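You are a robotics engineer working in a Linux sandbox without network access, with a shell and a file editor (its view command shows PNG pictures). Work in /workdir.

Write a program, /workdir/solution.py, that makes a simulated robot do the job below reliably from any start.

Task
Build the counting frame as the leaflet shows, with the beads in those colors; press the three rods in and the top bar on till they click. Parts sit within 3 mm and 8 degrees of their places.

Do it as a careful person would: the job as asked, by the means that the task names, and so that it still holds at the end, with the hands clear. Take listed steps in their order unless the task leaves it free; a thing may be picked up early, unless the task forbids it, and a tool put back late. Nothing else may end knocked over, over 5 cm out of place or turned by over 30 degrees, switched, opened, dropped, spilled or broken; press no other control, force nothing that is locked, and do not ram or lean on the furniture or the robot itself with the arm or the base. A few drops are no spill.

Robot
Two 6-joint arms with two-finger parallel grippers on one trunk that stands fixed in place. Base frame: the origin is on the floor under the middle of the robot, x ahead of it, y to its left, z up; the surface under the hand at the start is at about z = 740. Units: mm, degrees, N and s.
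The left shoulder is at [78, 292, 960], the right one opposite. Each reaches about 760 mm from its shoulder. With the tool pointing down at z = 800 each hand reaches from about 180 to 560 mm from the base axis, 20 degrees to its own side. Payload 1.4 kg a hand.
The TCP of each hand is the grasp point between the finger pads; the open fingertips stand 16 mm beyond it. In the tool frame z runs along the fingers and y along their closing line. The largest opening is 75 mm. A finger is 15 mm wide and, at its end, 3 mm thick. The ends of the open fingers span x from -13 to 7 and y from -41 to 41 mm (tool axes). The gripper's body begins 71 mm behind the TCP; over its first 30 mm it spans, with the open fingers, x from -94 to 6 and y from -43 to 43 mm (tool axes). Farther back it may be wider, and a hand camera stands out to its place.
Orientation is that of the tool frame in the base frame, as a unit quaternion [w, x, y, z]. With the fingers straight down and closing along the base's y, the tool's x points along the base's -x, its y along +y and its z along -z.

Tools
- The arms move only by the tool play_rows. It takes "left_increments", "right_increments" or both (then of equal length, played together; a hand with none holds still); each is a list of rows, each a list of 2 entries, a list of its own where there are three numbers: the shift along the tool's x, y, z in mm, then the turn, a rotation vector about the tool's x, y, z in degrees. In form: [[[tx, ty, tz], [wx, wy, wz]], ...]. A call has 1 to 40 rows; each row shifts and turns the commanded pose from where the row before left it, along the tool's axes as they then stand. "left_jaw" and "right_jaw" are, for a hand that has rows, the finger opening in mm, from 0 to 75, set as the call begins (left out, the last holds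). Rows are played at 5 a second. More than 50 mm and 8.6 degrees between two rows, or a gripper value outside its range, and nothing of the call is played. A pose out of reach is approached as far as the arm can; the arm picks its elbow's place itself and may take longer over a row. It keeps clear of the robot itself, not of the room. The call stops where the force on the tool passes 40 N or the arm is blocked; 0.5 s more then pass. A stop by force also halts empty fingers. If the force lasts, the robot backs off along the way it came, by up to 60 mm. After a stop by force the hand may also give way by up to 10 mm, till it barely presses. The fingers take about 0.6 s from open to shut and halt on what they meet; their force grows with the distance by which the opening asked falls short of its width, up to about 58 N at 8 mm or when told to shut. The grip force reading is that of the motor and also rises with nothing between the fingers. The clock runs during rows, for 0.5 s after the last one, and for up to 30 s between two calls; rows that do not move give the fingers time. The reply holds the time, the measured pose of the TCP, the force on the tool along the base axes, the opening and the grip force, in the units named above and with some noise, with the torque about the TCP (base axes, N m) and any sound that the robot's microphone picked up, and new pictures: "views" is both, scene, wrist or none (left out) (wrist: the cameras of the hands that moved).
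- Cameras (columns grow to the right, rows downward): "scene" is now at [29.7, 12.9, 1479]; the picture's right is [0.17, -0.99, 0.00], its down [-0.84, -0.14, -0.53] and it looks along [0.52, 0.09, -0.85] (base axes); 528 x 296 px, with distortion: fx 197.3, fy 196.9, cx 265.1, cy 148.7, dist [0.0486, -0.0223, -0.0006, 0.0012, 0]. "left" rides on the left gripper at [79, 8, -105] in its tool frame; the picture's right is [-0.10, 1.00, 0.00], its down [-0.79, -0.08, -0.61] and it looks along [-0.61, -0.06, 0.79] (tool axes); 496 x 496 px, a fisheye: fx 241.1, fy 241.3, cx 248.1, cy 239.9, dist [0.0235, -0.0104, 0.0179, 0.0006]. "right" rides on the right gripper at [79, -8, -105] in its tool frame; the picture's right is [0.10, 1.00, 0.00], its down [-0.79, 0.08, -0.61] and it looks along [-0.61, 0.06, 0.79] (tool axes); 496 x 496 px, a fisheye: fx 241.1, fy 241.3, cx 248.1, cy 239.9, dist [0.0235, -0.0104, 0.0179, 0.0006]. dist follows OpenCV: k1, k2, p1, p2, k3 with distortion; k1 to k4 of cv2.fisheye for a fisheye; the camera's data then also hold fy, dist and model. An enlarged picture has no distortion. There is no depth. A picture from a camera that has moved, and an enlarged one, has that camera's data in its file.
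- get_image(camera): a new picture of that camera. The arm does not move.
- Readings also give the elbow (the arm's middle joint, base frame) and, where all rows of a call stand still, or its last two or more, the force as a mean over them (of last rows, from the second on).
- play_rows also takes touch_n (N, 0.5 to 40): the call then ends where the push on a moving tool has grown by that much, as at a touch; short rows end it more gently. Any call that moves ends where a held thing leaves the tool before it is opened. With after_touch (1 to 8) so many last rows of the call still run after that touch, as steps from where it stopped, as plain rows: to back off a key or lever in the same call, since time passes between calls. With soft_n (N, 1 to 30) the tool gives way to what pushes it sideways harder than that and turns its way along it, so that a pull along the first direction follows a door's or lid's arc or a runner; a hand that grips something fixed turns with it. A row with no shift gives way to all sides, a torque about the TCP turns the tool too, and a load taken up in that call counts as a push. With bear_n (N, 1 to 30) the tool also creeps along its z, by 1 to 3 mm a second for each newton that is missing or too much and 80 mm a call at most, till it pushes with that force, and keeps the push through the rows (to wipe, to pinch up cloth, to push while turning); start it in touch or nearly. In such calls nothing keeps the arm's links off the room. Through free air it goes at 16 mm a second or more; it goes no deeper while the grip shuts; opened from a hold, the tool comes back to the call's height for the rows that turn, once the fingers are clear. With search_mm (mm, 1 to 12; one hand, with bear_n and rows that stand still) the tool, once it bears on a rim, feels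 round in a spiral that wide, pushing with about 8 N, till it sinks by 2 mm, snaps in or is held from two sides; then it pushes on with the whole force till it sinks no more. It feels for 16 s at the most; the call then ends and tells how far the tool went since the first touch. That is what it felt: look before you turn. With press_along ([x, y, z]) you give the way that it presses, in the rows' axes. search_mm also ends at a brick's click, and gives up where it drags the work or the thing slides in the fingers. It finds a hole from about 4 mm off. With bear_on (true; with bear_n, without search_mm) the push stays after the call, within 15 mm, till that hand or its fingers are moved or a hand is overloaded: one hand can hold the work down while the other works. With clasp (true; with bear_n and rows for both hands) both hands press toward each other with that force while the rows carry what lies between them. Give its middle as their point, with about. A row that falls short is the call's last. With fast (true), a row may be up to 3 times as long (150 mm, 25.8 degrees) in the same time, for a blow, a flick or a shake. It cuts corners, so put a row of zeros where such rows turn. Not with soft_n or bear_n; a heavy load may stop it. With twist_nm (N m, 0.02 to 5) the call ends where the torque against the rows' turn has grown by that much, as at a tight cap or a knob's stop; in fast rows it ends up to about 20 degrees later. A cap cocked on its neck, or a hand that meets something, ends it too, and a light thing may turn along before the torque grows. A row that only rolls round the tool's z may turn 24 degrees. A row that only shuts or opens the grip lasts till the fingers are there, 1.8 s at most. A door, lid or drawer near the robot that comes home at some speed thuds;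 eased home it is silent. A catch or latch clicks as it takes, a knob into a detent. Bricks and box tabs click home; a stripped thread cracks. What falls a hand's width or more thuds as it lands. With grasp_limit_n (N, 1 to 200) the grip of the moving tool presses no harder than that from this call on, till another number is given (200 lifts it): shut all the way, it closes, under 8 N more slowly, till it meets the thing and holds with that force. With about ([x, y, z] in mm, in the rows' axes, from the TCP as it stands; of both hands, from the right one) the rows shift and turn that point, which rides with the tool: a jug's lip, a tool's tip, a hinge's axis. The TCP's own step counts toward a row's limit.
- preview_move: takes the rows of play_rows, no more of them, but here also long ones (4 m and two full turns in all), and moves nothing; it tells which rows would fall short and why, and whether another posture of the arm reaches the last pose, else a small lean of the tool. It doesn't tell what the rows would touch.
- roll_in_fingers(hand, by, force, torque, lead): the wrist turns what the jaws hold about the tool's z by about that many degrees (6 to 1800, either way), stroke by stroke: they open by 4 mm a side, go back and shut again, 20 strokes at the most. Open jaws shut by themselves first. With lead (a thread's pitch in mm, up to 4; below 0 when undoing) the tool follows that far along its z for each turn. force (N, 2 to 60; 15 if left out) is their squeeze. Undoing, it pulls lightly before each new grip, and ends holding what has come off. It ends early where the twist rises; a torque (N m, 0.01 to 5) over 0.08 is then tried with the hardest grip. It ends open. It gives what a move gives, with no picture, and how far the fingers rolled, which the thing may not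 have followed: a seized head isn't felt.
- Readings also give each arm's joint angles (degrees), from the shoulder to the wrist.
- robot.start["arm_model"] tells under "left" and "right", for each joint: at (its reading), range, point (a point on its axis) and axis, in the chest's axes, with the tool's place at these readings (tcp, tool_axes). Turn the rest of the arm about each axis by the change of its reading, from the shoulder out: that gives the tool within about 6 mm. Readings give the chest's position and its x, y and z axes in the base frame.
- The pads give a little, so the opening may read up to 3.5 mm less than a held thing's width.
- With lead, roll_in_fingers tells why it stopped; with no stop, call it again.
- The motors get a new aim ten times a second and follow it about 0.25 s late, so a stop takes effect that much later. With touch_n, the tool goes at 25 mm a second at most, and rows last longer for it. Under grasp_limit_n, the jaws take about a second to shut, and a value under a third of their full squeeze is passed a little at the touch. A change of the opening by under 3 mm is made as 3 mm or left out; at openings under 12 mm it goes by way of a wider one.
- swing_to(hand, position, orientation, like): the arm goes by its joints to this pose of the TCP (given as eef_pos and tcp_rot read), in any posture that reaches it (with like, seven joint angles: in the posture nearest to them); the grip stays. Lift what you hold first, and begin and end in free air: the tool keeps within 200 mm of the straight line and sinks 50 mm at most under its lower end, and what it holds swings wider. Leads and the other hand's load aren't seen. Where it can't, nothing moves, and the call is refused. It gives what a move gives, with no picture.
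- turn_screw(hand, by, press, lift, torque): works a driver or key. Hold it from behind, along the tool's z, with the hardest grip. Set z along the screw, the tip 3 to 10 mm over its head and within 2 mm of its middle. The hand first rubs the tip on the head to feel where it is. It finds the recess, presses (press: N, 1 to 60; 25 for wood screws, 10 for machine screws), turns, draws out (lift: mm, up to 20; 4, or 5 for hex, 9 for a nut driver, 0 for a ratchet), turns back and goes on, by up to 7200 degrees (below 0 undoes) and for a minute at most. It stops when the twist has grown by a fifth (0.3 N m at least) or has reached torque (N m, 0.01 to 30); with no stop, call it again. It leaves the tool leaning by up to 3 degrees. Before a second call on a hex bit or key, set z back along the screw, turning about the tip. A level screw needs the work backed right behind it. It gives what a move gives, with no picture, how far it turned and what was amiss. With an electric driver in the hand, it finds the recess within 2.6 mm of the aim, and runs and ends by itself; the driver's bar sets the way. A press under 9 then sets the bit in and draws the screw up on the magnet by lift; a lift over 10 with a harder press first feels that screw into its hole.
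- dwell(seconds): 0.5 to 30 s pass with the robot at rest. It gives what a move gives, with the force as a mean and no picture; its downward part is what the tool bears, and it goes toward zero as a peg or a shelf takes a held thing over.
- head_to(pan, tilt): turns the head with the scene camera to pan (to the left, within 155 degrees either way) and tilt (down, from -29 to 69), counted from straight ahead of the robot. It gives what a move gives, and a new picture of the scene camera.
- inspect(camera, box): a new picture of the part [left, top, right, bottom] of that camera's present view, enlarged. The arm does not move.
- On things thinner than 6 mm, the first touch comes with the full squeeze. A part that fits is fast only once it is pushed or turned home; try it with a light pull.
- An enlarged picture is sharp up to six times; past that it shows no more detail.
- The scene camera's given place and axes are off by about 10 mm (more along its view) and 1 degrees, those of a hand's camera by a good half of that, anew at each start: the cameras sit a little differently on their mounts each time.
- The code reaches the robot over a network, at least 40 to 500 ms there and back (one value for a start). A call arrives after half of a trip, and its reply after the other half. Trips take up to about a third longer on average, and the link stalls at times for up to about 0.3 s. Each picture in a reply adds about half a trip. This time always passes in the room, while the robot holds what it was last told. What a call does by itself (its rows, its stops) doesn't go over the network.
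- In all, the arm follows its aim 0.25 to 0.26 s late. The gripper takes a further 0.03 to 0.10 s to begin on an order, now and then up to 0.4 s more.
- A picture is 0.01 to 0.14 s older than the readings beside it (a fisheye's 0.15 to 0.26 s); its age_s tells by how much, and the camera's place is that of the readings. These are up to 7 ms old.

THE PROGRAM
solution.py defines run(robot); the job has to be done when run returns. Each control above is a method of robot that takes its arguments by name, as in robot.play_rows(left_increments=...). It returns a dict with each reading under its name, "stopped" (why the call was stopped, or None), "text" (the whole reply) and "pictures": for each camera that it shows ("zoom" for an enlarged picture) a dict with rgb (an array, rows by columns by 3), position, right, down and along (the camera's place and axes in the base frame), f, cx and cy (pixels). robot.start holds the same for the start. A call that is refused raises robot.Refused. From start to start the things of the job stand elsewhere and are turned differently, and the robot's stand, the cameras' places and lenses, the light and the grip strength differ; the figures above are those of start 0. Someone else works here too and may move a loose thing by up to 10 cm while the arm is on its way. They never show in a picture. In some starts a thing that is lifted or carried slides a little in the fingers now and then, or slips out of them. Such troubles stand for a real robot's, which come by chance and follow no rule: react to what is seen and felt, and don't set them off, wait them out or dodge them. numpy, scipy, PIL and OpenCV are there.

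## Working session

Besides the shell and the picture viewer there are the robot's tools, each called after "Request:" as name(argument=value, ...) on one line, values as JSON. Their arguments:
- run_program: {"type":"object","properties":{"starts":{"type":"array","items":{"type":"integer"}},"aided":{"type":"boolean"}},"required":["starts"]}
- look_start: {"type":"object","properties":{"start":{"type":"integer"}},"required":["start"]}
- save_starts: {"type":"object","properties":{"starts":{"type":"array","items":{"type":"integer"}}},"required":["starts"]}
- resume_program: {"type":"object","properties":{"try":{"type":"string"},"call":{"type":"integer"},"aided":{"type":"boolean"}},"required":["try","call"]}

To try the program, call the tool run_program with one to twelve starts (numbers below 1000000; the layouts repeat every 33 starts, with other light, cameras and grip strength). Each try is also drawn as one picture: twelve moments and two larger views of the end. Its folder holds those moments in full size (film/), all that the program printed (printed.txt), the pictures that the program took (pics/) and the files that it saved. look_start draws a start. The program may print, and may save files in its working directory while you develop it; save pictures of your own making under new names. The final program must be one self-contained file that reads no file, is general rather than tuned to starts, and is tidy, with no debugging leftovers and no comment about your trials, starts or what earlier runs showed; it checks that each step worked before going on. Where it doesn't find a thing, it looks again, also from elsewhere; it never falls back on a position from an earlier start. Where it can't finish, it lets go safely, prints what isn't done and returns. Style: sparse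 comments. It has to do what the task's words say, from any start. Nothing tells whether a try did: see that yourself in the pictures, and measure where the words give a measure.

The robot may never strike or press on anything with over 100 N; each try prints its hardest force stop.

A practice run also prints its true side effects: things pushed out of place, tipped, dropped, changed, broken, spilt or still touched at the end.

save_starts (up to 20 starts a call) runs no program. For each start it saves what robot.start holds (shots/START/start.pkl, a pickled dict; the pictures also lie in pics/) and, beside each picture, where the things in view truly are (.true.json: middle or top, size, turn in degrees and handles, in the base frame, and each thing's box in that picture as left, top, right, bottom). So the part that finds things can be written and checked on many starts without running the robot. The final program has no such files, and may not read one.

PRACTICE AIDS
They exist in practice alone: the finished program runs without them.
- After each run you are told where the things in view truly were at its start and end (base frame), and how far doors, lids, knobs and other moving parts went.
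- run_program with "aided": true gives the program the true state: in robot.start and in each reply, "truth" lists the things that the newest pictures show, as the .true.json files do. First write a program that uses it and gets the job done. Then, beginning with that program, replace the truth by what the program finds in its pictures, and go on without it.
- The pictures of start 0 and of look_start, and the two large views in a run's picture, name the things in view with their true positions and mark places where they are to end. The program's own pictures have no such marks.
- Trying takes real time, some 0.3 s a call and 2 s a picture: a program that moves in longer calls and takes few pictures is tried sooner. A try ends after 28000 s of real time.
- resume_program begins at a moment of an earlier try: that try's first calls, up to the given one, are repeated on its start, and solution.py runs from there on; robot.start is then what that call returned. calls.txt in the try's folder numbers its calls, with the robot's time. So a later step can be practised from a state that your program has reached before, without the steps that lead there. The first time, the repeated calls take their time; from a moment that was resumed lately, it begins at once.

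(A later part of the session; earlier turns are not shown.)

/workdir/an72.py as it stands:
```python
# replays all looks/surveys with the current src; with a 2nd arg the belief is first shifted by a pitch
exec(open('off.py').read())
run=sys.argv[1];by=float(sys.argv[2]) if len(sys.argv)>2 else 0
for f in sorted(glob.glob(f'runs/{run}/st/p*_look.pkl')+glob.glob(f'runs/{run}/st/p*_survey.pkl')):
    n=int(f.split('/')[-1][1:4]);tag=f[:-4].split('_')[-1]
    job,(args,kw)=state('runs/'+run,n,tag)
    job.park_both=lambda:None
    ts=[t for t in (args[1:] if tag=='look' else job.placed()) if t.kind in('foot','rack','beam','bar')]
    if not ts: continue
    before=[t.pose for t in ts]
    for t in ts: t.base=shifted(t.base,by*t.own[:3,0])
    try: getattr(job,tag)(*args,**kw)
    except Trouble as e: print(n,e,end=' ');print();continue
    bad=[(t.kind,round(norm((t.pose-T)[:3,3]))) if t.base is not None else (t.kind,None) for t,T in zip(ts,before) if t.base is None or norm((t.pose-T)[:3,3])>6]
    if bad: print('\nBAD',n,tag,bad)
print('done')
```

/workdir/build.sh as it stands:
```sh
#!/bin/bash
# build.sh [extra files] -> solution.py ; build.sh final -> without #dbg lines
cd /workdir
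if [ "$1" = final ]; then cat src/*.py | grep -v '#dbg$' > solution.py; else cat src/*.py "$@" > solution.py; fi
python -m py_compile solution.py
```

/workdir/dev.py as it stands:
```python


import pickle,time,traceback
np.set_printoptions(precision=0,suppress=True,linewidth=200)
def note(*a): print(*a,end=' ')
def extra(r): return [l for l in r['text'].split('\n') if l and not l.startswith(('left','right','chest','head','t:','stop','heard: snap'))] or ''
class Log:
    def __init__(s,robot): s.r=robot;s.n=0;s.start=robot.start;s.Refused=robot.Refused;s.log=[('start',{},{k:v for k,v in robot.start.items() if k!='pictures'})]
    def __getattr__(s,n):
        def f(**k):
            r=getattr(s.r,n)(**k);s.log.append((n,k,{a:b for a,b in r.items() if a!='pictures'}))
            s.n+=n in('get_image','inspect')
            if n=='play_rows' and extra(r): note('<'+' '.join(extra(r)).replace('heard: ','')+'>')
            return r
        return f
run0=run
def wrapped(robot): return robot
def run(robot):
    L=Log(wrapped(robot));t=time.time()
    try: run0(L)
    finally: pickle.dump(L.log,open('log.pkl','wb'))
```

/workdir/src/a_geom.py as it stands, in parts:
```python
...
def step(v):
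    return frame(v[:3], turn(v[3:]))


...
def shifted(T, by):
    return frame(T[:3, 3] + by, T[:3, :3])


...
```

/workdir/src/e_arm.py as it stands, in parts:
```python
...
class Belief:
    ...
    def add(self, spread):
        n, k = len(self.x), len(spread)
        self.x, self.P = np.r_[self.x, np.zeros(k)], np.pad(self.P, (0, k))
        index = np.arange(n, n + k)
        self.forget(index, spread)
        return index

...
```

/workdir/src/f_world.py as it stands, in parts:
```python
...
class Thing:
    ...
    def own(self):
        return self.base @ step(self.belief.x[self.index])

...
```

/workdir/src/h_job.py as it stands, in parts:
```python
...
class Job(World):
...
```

```bash
cd /workdir && cat lg.py; python lg.py 039_start163 38 74; cat src/g_plan.py
```

```text
# lg.py RUN lo hi : readings per call
import pickle,sys,numpy as np
np.set_printoptions(precision=1,suppress=True,linewidth=200)
L=pickle.load(open(f'runs/{sys.argv[1]}/log.pkl','rb'));p=0
for i,(n,k,r) in enumerate(L):
    p+=n in('get_image','inspect')
    if int(sys.argv[2])<=i<=int(sys.argv[3]):
        if n=='play_rows':
            h='right' if 'right_increments' in k else 'left'
            print(i,r['t'],h[0],len(k[h+'_increments']),k.get(h+'_jaw',''),np.array(r[h+'_eef_pos']),np.array(r[h+'_force']).round(),r[h+'_gripper_width'],r.get('heard',''))
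        elif k.get('camera')!='scene' or n=='get_image': print(i,n,k.get('camera'),'p',p)
38 831.7 r 23 39.8 [ 431.5 -100.4  906.9] [-3. -0.  1.] 39.8 
39 get_image right p 9
40 inspect right p 10
41 838.1 r 17 48.0 [297.7 215.6 806.1] [-2. -5. -0.] 47.9 
42 get_image right p 11
43 839.9 r 4  [298.2 217.9 797.8] [-2. -5.  1.] 47.9 
44 841.8 r 6  [296.4 215.4 767.5] [-2. -6.  4.] 47.9 
45 843.1 r 3  [296.8 215.5 767.8] [2. 1. 5.] 47.9 
46 844.4 r 3  [296.9 215.4 767.7] [-1. -2.  4.] 47.9 
47 845.6 r 3  [297.3 215.1 767.8] [-1. -2.  4.] 47.9 
48 847.3 r 4 0.0 [298.3 218.7 769.1] [-0. -2.  2.] 32.6 
49 849.4 r 7  [301.  219.5 813.5] [-0. -1. -2.] 32.6 
50 855.7 r 26  [ 489.  -143.9  917. ] [-4. -2. -0.] 32.6 
51 get_image right p 12
52 inspect right p 13
53 858.5 r 4  [ 494.3 -144.5  914.9] [2. 2. 1.] 32.6 
54 get_image right p 14
55 inspect right p 15
56 861.1 r 3  [ 494.4 -146.1  914.2] [4. 2. 1.] 32.6 
57 862.4 r 3  [ 492.  -145.   912.8] [4. 1. 0.] 32.6 
58 864.7 r 8  [ 495.9 -142.1  906. ] [ 0. -2. 10.] 32.6 
59 866.2 r 4  [ 494.1 -142.9  906.1] [-2. -1.  2.] 32.6 
60 867.6 r 4  [ 493.9 -142.8  906.1] [1. 0. 5.] 32.6 
61 869.1 r 4  [ 493.7 -143.   905.8] [-2. -1.  3.] 32.6 
62 870.6 r 4  [ 493.8 -142.9  905.9] [-0.  1.  5.] 32.6 
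63 872.1 r 4  [ 493.2 -143.   905.8] [ 1. -0.  5.] 32.6 
64 873.6 r 4  [ 493.5 -143.1  905.8] [-1. -0.  4.] 32.6 
65 875.1 r 4  [ 492.8 -143.   905.8] [ 1. -1.  5.] 32.6 
66 876.6 r 4  [ 487.2 -144.5  901.7] [ 1. -0.  3.] 32.6 
67 878.5 r 6  [ 490.6 -143.5  884.4] [ 0. -1.  0.] 32.6 
68 879.8 r 3  [ 491.  -144.9  883.1] [-0. -0.  1.] 32.6 
69 881.2 r 3 40.0 [ 492.1 -144.6  882.3] [1. 0. 2.] 39.4 
70 883.1 r 6  [ 494.7 -146.2  922.4] [-1.  0. -2.] 39.4 
71 886.5 r 13 39.4 [ 433.4 -139.9  907.1] [ 1. -1.  1.] 39.4 
72 get_image right p 16
73 inspect right p 17
74 893.2 r 20 48.0 [ 607.6 -134.7  799.9] [-1. -0.  2.] 47.6 
# ---------------------------------------------------------------- keeping clear

SLAB_FRONT, SLAB_HEIGHTS = 172.0, (775.0, 875.0)


class Body:
    """A hand and its load, each solid with the room that it is to keep."""

    def __init__(self, arm, gap, load=None, grip=None):
        solids, margins = list(hand_solids(arm.name, round(gap))), [1.5, 2.5, 4] * 2 + [6] * 5
        floors = [0, 2, 4] * 2 + [5] * 5
        if load is not None:
            solids += [Solid(carry(grip, s.points)) for s in load.model.solids]
        extra = [5] * (len(solids) - len(margins))
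        self.normals = np.vstack([s.normals for s in solids])
        self.offsets = np.concatenate([s.offsets - m for s, m in zip(solids, margins + extra)])
        self.starts = np.cumsum([0] + [len(s.offsets) for s in solids[:-1]])
        self.points = np.vstack([s.points for s in solids])
        self.floors = np.concatenate([np.full(len(s.points), f) for s, f in zip(solids, floors + extra)])

    def room(self, T, balls, tips=0.0):
        """The least room to spare with the tool at T; the fingertips are given so much more."""
        corners = carry(T, self.points)
        room = min(40.0, (corners[:, 2] - TABLE - np.where(self.floors, self.floors, -tips)).min())
        x, y, z = corners.T
        room = min(room, np.max([x - SLAB_FRONT, SLAB_HEIGHTS[0] - z, z - SLAB_HEIGHTS[1]], 0).min(),
                   norm([x - 60, np.abs(y) - 300, z - 960], axis=0).min() - 80)
        near = balls[((balls[:, :3] > corners.min(0) - 30) & (balls[:, :3] < corners.max(0) + 30)).all(1)]
        if len(near):
            out = (near[:, :3] - T[:3, 3]) @ (T[:3, :3] @ self.normals.T) + self.offsets
            room = min(room, (np.maximum.reduceat(out, self.starts, 1).min(1) - near[:, 3]).min())
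        return room


def forearm_room(hand, q, balls):
    """The room left by the forearm, the wrist's link and the wrist's outer motor."""
    _, elbow, wrist, hub = chain(hand, q)[1]
    out = spin(2, -SIDE[hand] * q[0]) @ spin(1, q[1:4].sum() - 180)[:, 0]
    limbs = ((elbow, wrist, 58), (wrist, hub, 50), (hub, hub + 85 * out, 48))
    near = balls[balls[:, 2] > min(b[2] for _, b, _ in limbs) - 100, :3]
    room = 40.0
    for a, b, r in limbs if len(near) else ():
        s = np.clip((near - a) @ (b - a) / norm(b - a) ** 2, 0, 1)
        room = min(room, norm(near - a - s[:, None] * (b - a), axis=1).min() - r - 6)
    return room


def within_reach(arm, T):
    for _ in range(25):
        q, spare = arm.joints(T)
        if spare > 2:
            return T
        T = shifted(T, (6 if q[2] < 100 else -6) * unit((60, 300 * SIDE[arm.name], T[2, 3]) - T[:3, 3]))
    return None


def sweep(hand, stops, pace):
    """Joint angles through these stops, so many mm apart at the tool."""
    path = []
    for a, b in zip(stops, stops[1:]):
        poses = [chain(hand, a + (b - a) * s)[0] for s in (0, 0.25, 0.5, 0.75, 1)]
        steps = np.array([step_of(inv(A) @ B) for A, B in zip(poses, poses[1:])])
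        n = int(4 * max(norm(steps[:, :3], axis=1).max() / pace,
                        norm(steps[:, 3:], axis=1).max() / min(7.5, pace / 3))) + 1
        path += [a + (b - a) * (i + 1) / n for i in range(n)]
    return path


def route(arm, goal, body, balls):
    """Stops (joint angles) of a low, clear way to the goal, and the room along it."""
    start, name = arm.pose, arm.name
    ends = np.array([start[:3, 3], goal[:3, 3]])
    rooms = np.array([body.room(T, balls) for T in (start, goal)])

    def ways():
        yield []
        for top in TABLE + np.array([70, 110, 150, 190, 230, 270, 330]):
            lifts = [raised(T, top - T[2, 3]) for T in (start, goal) if T[2, 3] < top]
            yield from ([T] for T in lifts)
            yield from [lifts] * (len(lifts) == 2)
            for back in (50, 120):
                yield [shifted(raised(T, max(0, top - T[2, 3])), -back * unit(T[:3, 2] * (1, 1, 0)))
                       for T in (start, goal)]
        rng = np.random.default_rng(0)
        for _ in range(60):
            yield [shifted(T, rng.uniform((-110, -90, 0), (40, 90, 200))) for T in (start, goal)]

    best = (-np.inf, None)
    for vias in ways():
        vias = [within_reach(arm, T) for T in vias]
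        if any(T is None for T in vias):
            continue
        stops, least = [solve(name, T)[0] for T in [start] + vias + [goal]], np.inf
        for q in sweep(name, stops, 14):
            T = chain(name, q)[0]
            wanted = min(14, (rooms + 0.2 * norm(ends - T[:3, 3], axis=1)).min() - 1.5)
            least = min(least, min(body.room(T, balls), forearm_room(name, q, balls)) - wanted)
            if least < best[0]:
                break
        if least > best[0]:
            best = (least, stops)
        if least >= 0:
            break
    return best[1], best[0]


# ---------------------------------------------------------------- ways to take and put

WIDTH = {"bead": 34.0, "beam": 28.0, "bar": 28.0, "rod": 12.0, "foot": 20.0}
OPEN = {"bead": 48.0, "beam": 42.0, "bar": 42.0, "rod": 30.0, "foot": 40.0}
TILTS = (0, 10, 20, 28, 35, 40, 44, 48, 51)
ROD_TOP = ROD_FOOT + ROD
ROD_END = np.array([0, 0, -ROD / 2])
LEAN = 15.0
MAKESHIFT = 20.0  # the cost of a grip that only serves to lay a part nearer


def tool_at(point, yaw, tilt, pad):
    R = tool_turn(yaw, tilt)
    return frame(point - R @ pad, R)


def table_grasp(point, yaw, tilt):
    """The tool's pose with the fingertips on both sides of a part's middle, just over what it lies on."""
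    s, c = np.sin(np.radians(tilt)), np.cos(np.radians(tilt))
    x, corner = 6 * s - 1, 7.8 if tilt > 0 else -4.1
    return tool_at(point, yaw, tilt, (x, 0, 16 - (min(point[2] - TABLE, 8.5) - 2.5 - (corner - x) * s) / c))


def cost_at(arm, body, balls, poses, tips=0.0):
    """What it costs an arm to be at these poses, in reach, posture and room."""
    costs = []
    for T in poses:
        q, spare = arm.joints(T, 2)
        if spare < 0:
            return np.inf
        costs.append(3 * np.exp(-spare / 8) + ((q[4] - 90) / 70) ** 2 + (q[5] / 130) ** 2
                     + max(0, q[2] - 140) / 10)
    room = forearm_room(arm.name, q, balls)
    for T in poses:
        room = min(room, body.room(T, balls, tips))
        if room < 0:
            return np.inf
    return max(costs) + 4 * np.exp(-room / 2.5)


class Hold:
    """A way to take a thing: the tool's pose in the thing's frame, and where it comes from."""

    def __init__(self, arm, thing, T, away, key, cost):
        self.arm, self.thing, self.away, self.key, self.cost = arm, thing, away, key, cost
        self.G = inv(thing.pose) @ T

    def tool(self, share=0.0):
        return shifted(self.thing.pose @ self.G, share * self.away)


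def grasps(thing, finely):
    """Tool poses round a thing, each with its way in, what is alike for putting, and a cost."""
    T = thing.pose
    if thing.shape == "bead" and lean_of(T) > 14:
        for side, tilt in itertools.product((0, 180, 12, 192, -12, 168), (-35, -25, -15) + TILTS):
            tool = table_grasp(T[:3, 3], heading_of(T[:3, 2]) + side, tilt)
            yield tool, 48 * UP, (side, tilt), 1 + abs(wrap(side, 180)) / 12
    elif thing.shape == "bead" and finely:
        for yaw, tilt, back in itertools.product(range(-90, 91, 3), range(30, 55, 2), (0, 14)):
            ahead = spin(2, yaw)[:, 0]
            tool = shifted(table_grasp(T[:3, 3], yaw, tilt), (finely - 1) * (UP / 2 - 3 * ahead))
            yield tool, 28 * UP - back * ahead, tilt, 1 + MAKESHIFT * (finely > 1)
    elif thing.shape == "bead":
        for yaw, tilt in itertools.product(range(-135, 136, 10), (-15,) + TILTS):
            yield table_grasp(T[:3, 3], yaw, tilt), 42 * UP, tilt, ((tilt - 20) / 35) ** 2
    elif thing.kind == "foot":
        for x, yaw, tilt, z in itertools.product((-POST_X, POST_X), range(-90, 91, 10), (45, 55, 62), (55, 70, 85)):
            tool = tool_at(carry(T, (x, 0, z)), yaw, tilt, (0, 0, 7))
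            yield tool, 25 * UP - 60 * spin(2, yaw)[:, 0], x, (z - 55) / 15
    elif thing.kind != "rod":
        for side, tilt, off in itertools.product((0, 180), (-15,) + TILTS[:-1], (0, 21, -21, 61)):
            yaw = yaw_of(T) + side
            tool = table_grasp(T[:3, 3] - off * spin(2, yaw)[:, 0], yaw, tilt)
            blinding = off < 0 and tilt >= 40
            yield tool, 45 * UP, (tilt, off), ((tilt - 10) / 40) ** 2 + abs(off) / 25 + MAKESHIFT * blinding
    elif lean_of(T) < 20:
        for yaw, tilt, z in itertools.product(range(-100, 101, 10), (35, 45, 55), (80, 92, 104)):
            tool = tool_at(carry(T, (0, 0, z - RACK_FLOOR - ROD / 2)), yaw, tilt, (-3, 0, 4))
            yield tool, 25 * UP - 60 * spin(2, yaw)[:, 0], (tilt, z), ((tilt - 45) / 20) ** 2 + (z - 80) / 20
    else:
        for side, tilt, off in itertools.product((0, 180), (-35, -28, -15) + TILTS, (-12, 5, 18)):
            yaw = heading_of(T[:3, 2]) + side
            yield table_grasp(carry(T, (0, 0, off)), yaw, tilt), 42 * UP, (side, tilt, off), abs(off - 5) / 30


def holds(arms, thing, balls, finely=0):
    found = []
    for arm in arms:
        body = Body(arm, OPEN[thing.shape])
        for T, away, key, cost in grasps(thing, finely):
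            path = [T, shifted(T, 0.4 * away), shifted(T, away)] + [raised(T, 35)] * (thing.kind == "rod")
            found.append(Hold(arm, thing, T, away, key, cost + cost_at(arm, body, balls, path[::-1], 12)))
    found = sorted((h for h in found if h.cost < np.inf), key=lambda h: h.cost)
    return found if found or finely > 3 or thing.shape != "bead" else holds(arms, thing, balls, finely + 1)


def entry(thing, seat):
    """How far over its seat a part first meets the frame."""
    top = {"rod": PLATE, "bead": ROD_TOP}.get(thing.shape, POST_TOP)
    return top + half_height(thing.kind) - seat[2, 3]


def leaning(T, lean):
    """A rod at T with its top leant by so many degrees, as a level vector, about its lower end."""
    end = carry(T, ROD_END)
    return frame(end, turn(np.cross(UP, lean))) @ shifted(T, -end)


def backed(T):
    return shifted(T, -45 * unit(T[:3, 2] * (1, 1, 0)))


def rod_leans(arm, T, balls):
    """Leans for a rod at T that are clear of the frame, best across the plane of the arm."""
    heading = -SIDE[arm.name] * arm.joints(frame(T[:3, 3], DOWN))[0][0]
    for off, side in itertools.product((0, 15, -15, 30, -30), (90, -90)):
        lean = LEAN * spin(2, heading + side + off)[:, 0]
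        rod = np.vstack([carry(leaning(T, lean * s), MODELS["rod"].balls[4:, :3]) for s in (0.6, 0.85, 1.1)])
        if (norm(rod[:, None] - balls[:, :3], axis=2) - balls[:, 3]).min() > 8:
            yield lean, abs(off) / 25


def best_put(arm, thing, G, seat, foot, balls):
    """The cost, the part's turn, and its height at release (for a rod, its lean) at a seat."""
    body, top, best = Body(arm, WIDTH[thing.shape] + 6), entry(thing, seat), (np.inf, -1, 0)
    leans = list(rod_leans(arm, raised(foot @ seat, top), balls)) if thing.kind == "rod" else []
    most = {"bead": top - 20, "beam": 20}.get(thing.shape, 0)
    for yaw in range(0, 360, 180 if thing.shape in ("beam", "bar") else 10):
        T = foot @ seat @ flat(0, 0, 0, yaw)
        poses = [raised(T, z) @ G for z in (top + 14, (top + most) / 2, most)]
        if thing.kind == "rod":
            poses.append(backed(T @ G))
        cost = cost_at(arm, body, balls, poses)
        if cost >= best[0]:
            continue
        for lean, extra in leans:
            leant = [leaning(raised(T, z), lean * s) @ G for z, s in ((top + 10, 1), (top, 1), (top, 0.5))]
            best = min(best, (max(cost, cost_at(arm, body, balls, leant)) + extra, yaw, tuple(lean)))
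        for z in [] if thing.kind == "rod" else list(np.arange(most, 1, -8)) + [0]:
            cost = max(cost, cost_at(arm, body, balls, [raised(T, z) @ G]))
            if cost >= best[0]:
                break
            fall = max(0, z - 40) / 25 + max(0, z - 72) / 5 if thing.shape == "bead" else z / 10
            best = min(best, (cost + fall, yaw, z))
    return best


def best_lay(arm, thing, G, spot, balls):
    """The cost of laying a part at this spot of the table, and its pose there, aslant if need be."""
    body, best = Body(arm, OPEN[thing.shape]), (np.inf, spot)
    slants = {"bead": (0, 180, 25, -25, 205, 155), "rod": (0, 12, -12, 22, -22)}.get(thing.shape, (0,))
    for slant, yaw in itertools.product(slants, range(0, 360, 15 if thing.shape == "bead" else 180)):
        cost = abs(wrap(slant, 180)) / 12
        if cost < best[0]:
            T = resting(thing.kind, spot @ flat(0, 0, 0, yaw) @ frame(R=turn(slant * G[:3, 1])))
            cost += cost_at(arm, body, balls, [raised(T, z) @ G for z in (40, 15, 2)], 12)
            best = (cost, T) if cost < best[0] else best
    return best


def plan(arms, things, seat, foot, balls_without, puts):
    """The best hold by which one of these things can be brought straight to a seat."""
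    best = (np.inf, None)
    for thing in things:
        balls = balls_without(thing)
        for hold in holds(arms, thing, balls):
            if hold.cost >= min(best[0], MAKESHIFT):
                break
            key = (hold.arm, hold.key, thing.shape == "bead" or thing)
            if key not in puts:
                puts[key] = best_put(hold.arm, thing, hold.G, seat, foot, balls)[0]
            if hold.cost + puts[key] < best[0]:
                best = (hold.cost + puts[key], hold)
    return best


# ---------------------------------------------------------------- ways to pull things nearer

GYRATION = 85.0


def dragged(T, point, by):
    """The poses that a thing at T goes through as this point of it is pulled over the table."""
    n = int(norm(by) / 12) + 1
    for _ in range(n):
        lever = np.cross(UP, T[:3, :3] @ point) / GYRATION
        move = np.linalg.solve(np.eye(3) + np.outer(lever, lever), by / n)
        T = frame(T[:3, 3] + move, spin(2, np.degrees(lever @ move / GYRATION)) @ T[:3, :3])
        yield T


def room_on_table(thing, poses, balls):
    """The least level room between a thing at these poses and what else lies there."""
    low = balls[balls[:, 2] < TABLE + 40]
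    P = np.vstack([thing.model.balls_at(T) for T in poses])
    P = P[P[:, 2] < TABLE + 40]
    far, i = cKDTree(low[:, :2]).query(P[:, :2])
    return (far - low[i, 3] - P[:, 3]).min()


def hooks(thing, yaw, tilt):
    """Points of a part, in a hole or past its far edge, where a fingertip can catch it."""
    if thing.shape == "bead" and lean_of(thing.pose) > 14:
        return [tuple((20 * spin(2, yaw)[:, 0] + 6 * UP) @ thing.pose[:3, :3])]
    if thing.kind == "bar":
        across = spin(2, yaw)[:, 0] @ thing.pose[:3, 1]
        y = 17 * np.sign(across) + 11.5 * np.tan(np.radians(tilt)) * across
        return [(x, y, -3) for x in (-65, 0, 65) if abs(across) > 0.8]
    return [(x, 0, half_height(thing.kind) - 7) for x in ((-POST_X, 0, POST_X) if thing.kind == "beam" else (0,))]


def hook_holds(arms, thing, balls):
    """For each point that a fingertip can catch, the ways to do so and their headings."""
    found = {}
    for arm in arms:
        shut = Body(arm, 0)
        for yaw, tilt, roll in itertools.product(range(-90, 91, 6), range(30, 59, 4), (0, -35, 35, -70, 70)):
            R = tool_turn(yaw, tilt) @ spin(2, roll)
            for point in hooks(thing, yaw, tilt):
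                T = frame(carry(thing.pose, point) - R @ (7.8, -2.8 * np.sign(roll), 16), R)
                cost = cost_at(arm, shut, balls, [raised(T, 25), T], 12) + abs(roll) / 70
                if cost < np.inf:
                    found.setdefault(round(point[0] / 50), []).append(Hold(arm, thing, T, 25 * UP, (yaw, point), cost))
    return [sorted(options, key=lambda hold: hold.cost) for options in found.values()]


def best_rake(arms, thing, balls, ground):
    """A hold for the shut fingertips, a pull and the part's pose after it, to where it can be taken."""
    found, stand_in, shut = [], Thing(thing.kind, Belief()), {arm: Body(arm, 0) for arm in arms}
    near = min(8, room_on_table(thing, [thing.pose], balls) - 2)
    lengths, aside = ((30, 60), 25) if thing.kind == "bar" else ((20, 40, 60, 85, 115, 150), 80)
    for options, length, way in itertools.product(hook_holds(arms, thing, balls), lengths, range(-105, 106, 15)):
        by = -length * spin(2, way)[:, 0]
        poses = list(dragged(thing.pose, options[0].key[1], by))
        if room_on_table(thing, poses, balls) < near or norm(ground - poses[-1][:2, 3], axis=1).min() > 15:
            continue
        for hold in [hold for hold in options if abs(hold.key[0] - way) < aside][:25]:
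            path = [shifted(hold.tool(), s * by) for s in (0.25, 0.5, 0.75, 1)]
            cost = max(hold.cost, cost_at(hold.arm, shut[hold.arm], balls, path, 12))
            if cost < np.inf:
                gain = by @ unit((60, 300 * SIDE[hold.arm.name], TABLE) - thing.pose[:3, 3])
                found.append((cost + abs(hold.key[0] - way) / 60 - gain / 30, hold, by, poses[-1]))
                break
    best = (np.inf, None)
    for cost, hold, by, T in sorted(found, key=lambda rake: rake[0])[:30]:
        stand_in.put(T)
        then = min([h.cost for h in holds(arms, stand_in, balls)] + [12])
        if cost + then < best[0]:
            best = (cost + then, (hold, by, T))
        if then < 2.5:
            break
    return best[1]


def bar_reach(arms, foot):
    """The reach to spare where the long parts are held over the posts."""
    return max(arm.joints(tool_at(carry(foot, (0, 0, POST_TOP + 22)), yaw_of(foot) + side, tilt, (3, 0, 12)))[1]
               for arm in arms for side in (0, 180) for tilt in (10, 28, 40, 48))


def best_haul(arms, foot, balls):
    """A hold on a post, a pull and the foot's pose after it, that bring the frame within reach."""
    options = holds(arms, foot, np.vstack([balls, foot.model.balls_at(foot.pose)]))
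    best = (np.inf, None)
    for hold in {(h.arm, h.key): h for h in options[::-1]}.values():
        for length, way in itertools.product((20, 32, 45), range(120, 241, 20)):
            by = length * spin(2, way)[:, 0]
            poses = list(dragged(foot.pose, (hold.key, 0, 0), by))
            path = [shifted(hold.tool(s), by) for s in (0, 1)]
            cost = (hold.cost + cost_at(hold.arm, Body(hold.arm, OPEN["foot"]), balls, path) + length / 30
                    - min(bar_reach(arms, poses[-1]), 30) / 3 + max(0, 5 - room_on_table(foot, poses, balls)) / 3)
            if cost < best[0]:
                best = (cost, (hold, by, poses[-1]))
    return best[1]
```

```bash
cd /workdir && export OMP_NUM_THREADS=1 OPENBLAS_NUM_THREADS=1 && (python an72.py 036_start163; python an72.py 036_start196) > tmp/o1.txt 2>&1 & 
cd /workdir && export OMP_NUM_THREADS=1 OPENBLAS_NUM_THREADS=1 && (python an72.py 036_start229; python an72.py 036_start262) > tmp/o2.txt 2>&1; wait; cat tmp/o1.txt tmp/o2.txt
cat > inj.py <<'E'

_fetch,_take,_seen=Job.fetch,Job.take,set()
_rng=np.random.default_rng()
def fetch_(self,kind,seat):
    t={'rod':self.rack}.get(kind) or next((t for t in self.things if t.kind==kind),None)
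    if kind in('rod','beam','bar') and kind not in _seen and t.base is not None and not t.holder and (kind!='rod' or _rng.random()<.5):
        _seen.add(kind);by=_rng.choice((-1,1))*_rng.uniform(25,60);note(f'INJ {t.kind} {by:.0f}')
        t.base=shifted(t.base,by*t.own[:3,0])
    return _fetch(self,kind,seat)
def take_(self,hold):
    _take(self,hold);t=hold.thing
    if t.kind in('beam','bar'):
        v=_rng.uniform(-1,1,6)*(20,0,3,0,8,0);note('INJ held',v[::2]);t.base=t.base@step(v)
Job.fetch,Job.take=fetch_,take_
E
./build.sh dev.py inj.py && cp -r src src_040
```

```text
found beam [ 409. -149.  746.] 0 done
done
done
found beam [ 395. -165.  746.] 0 found bar [ 370. -169.  748.] 0 done
```

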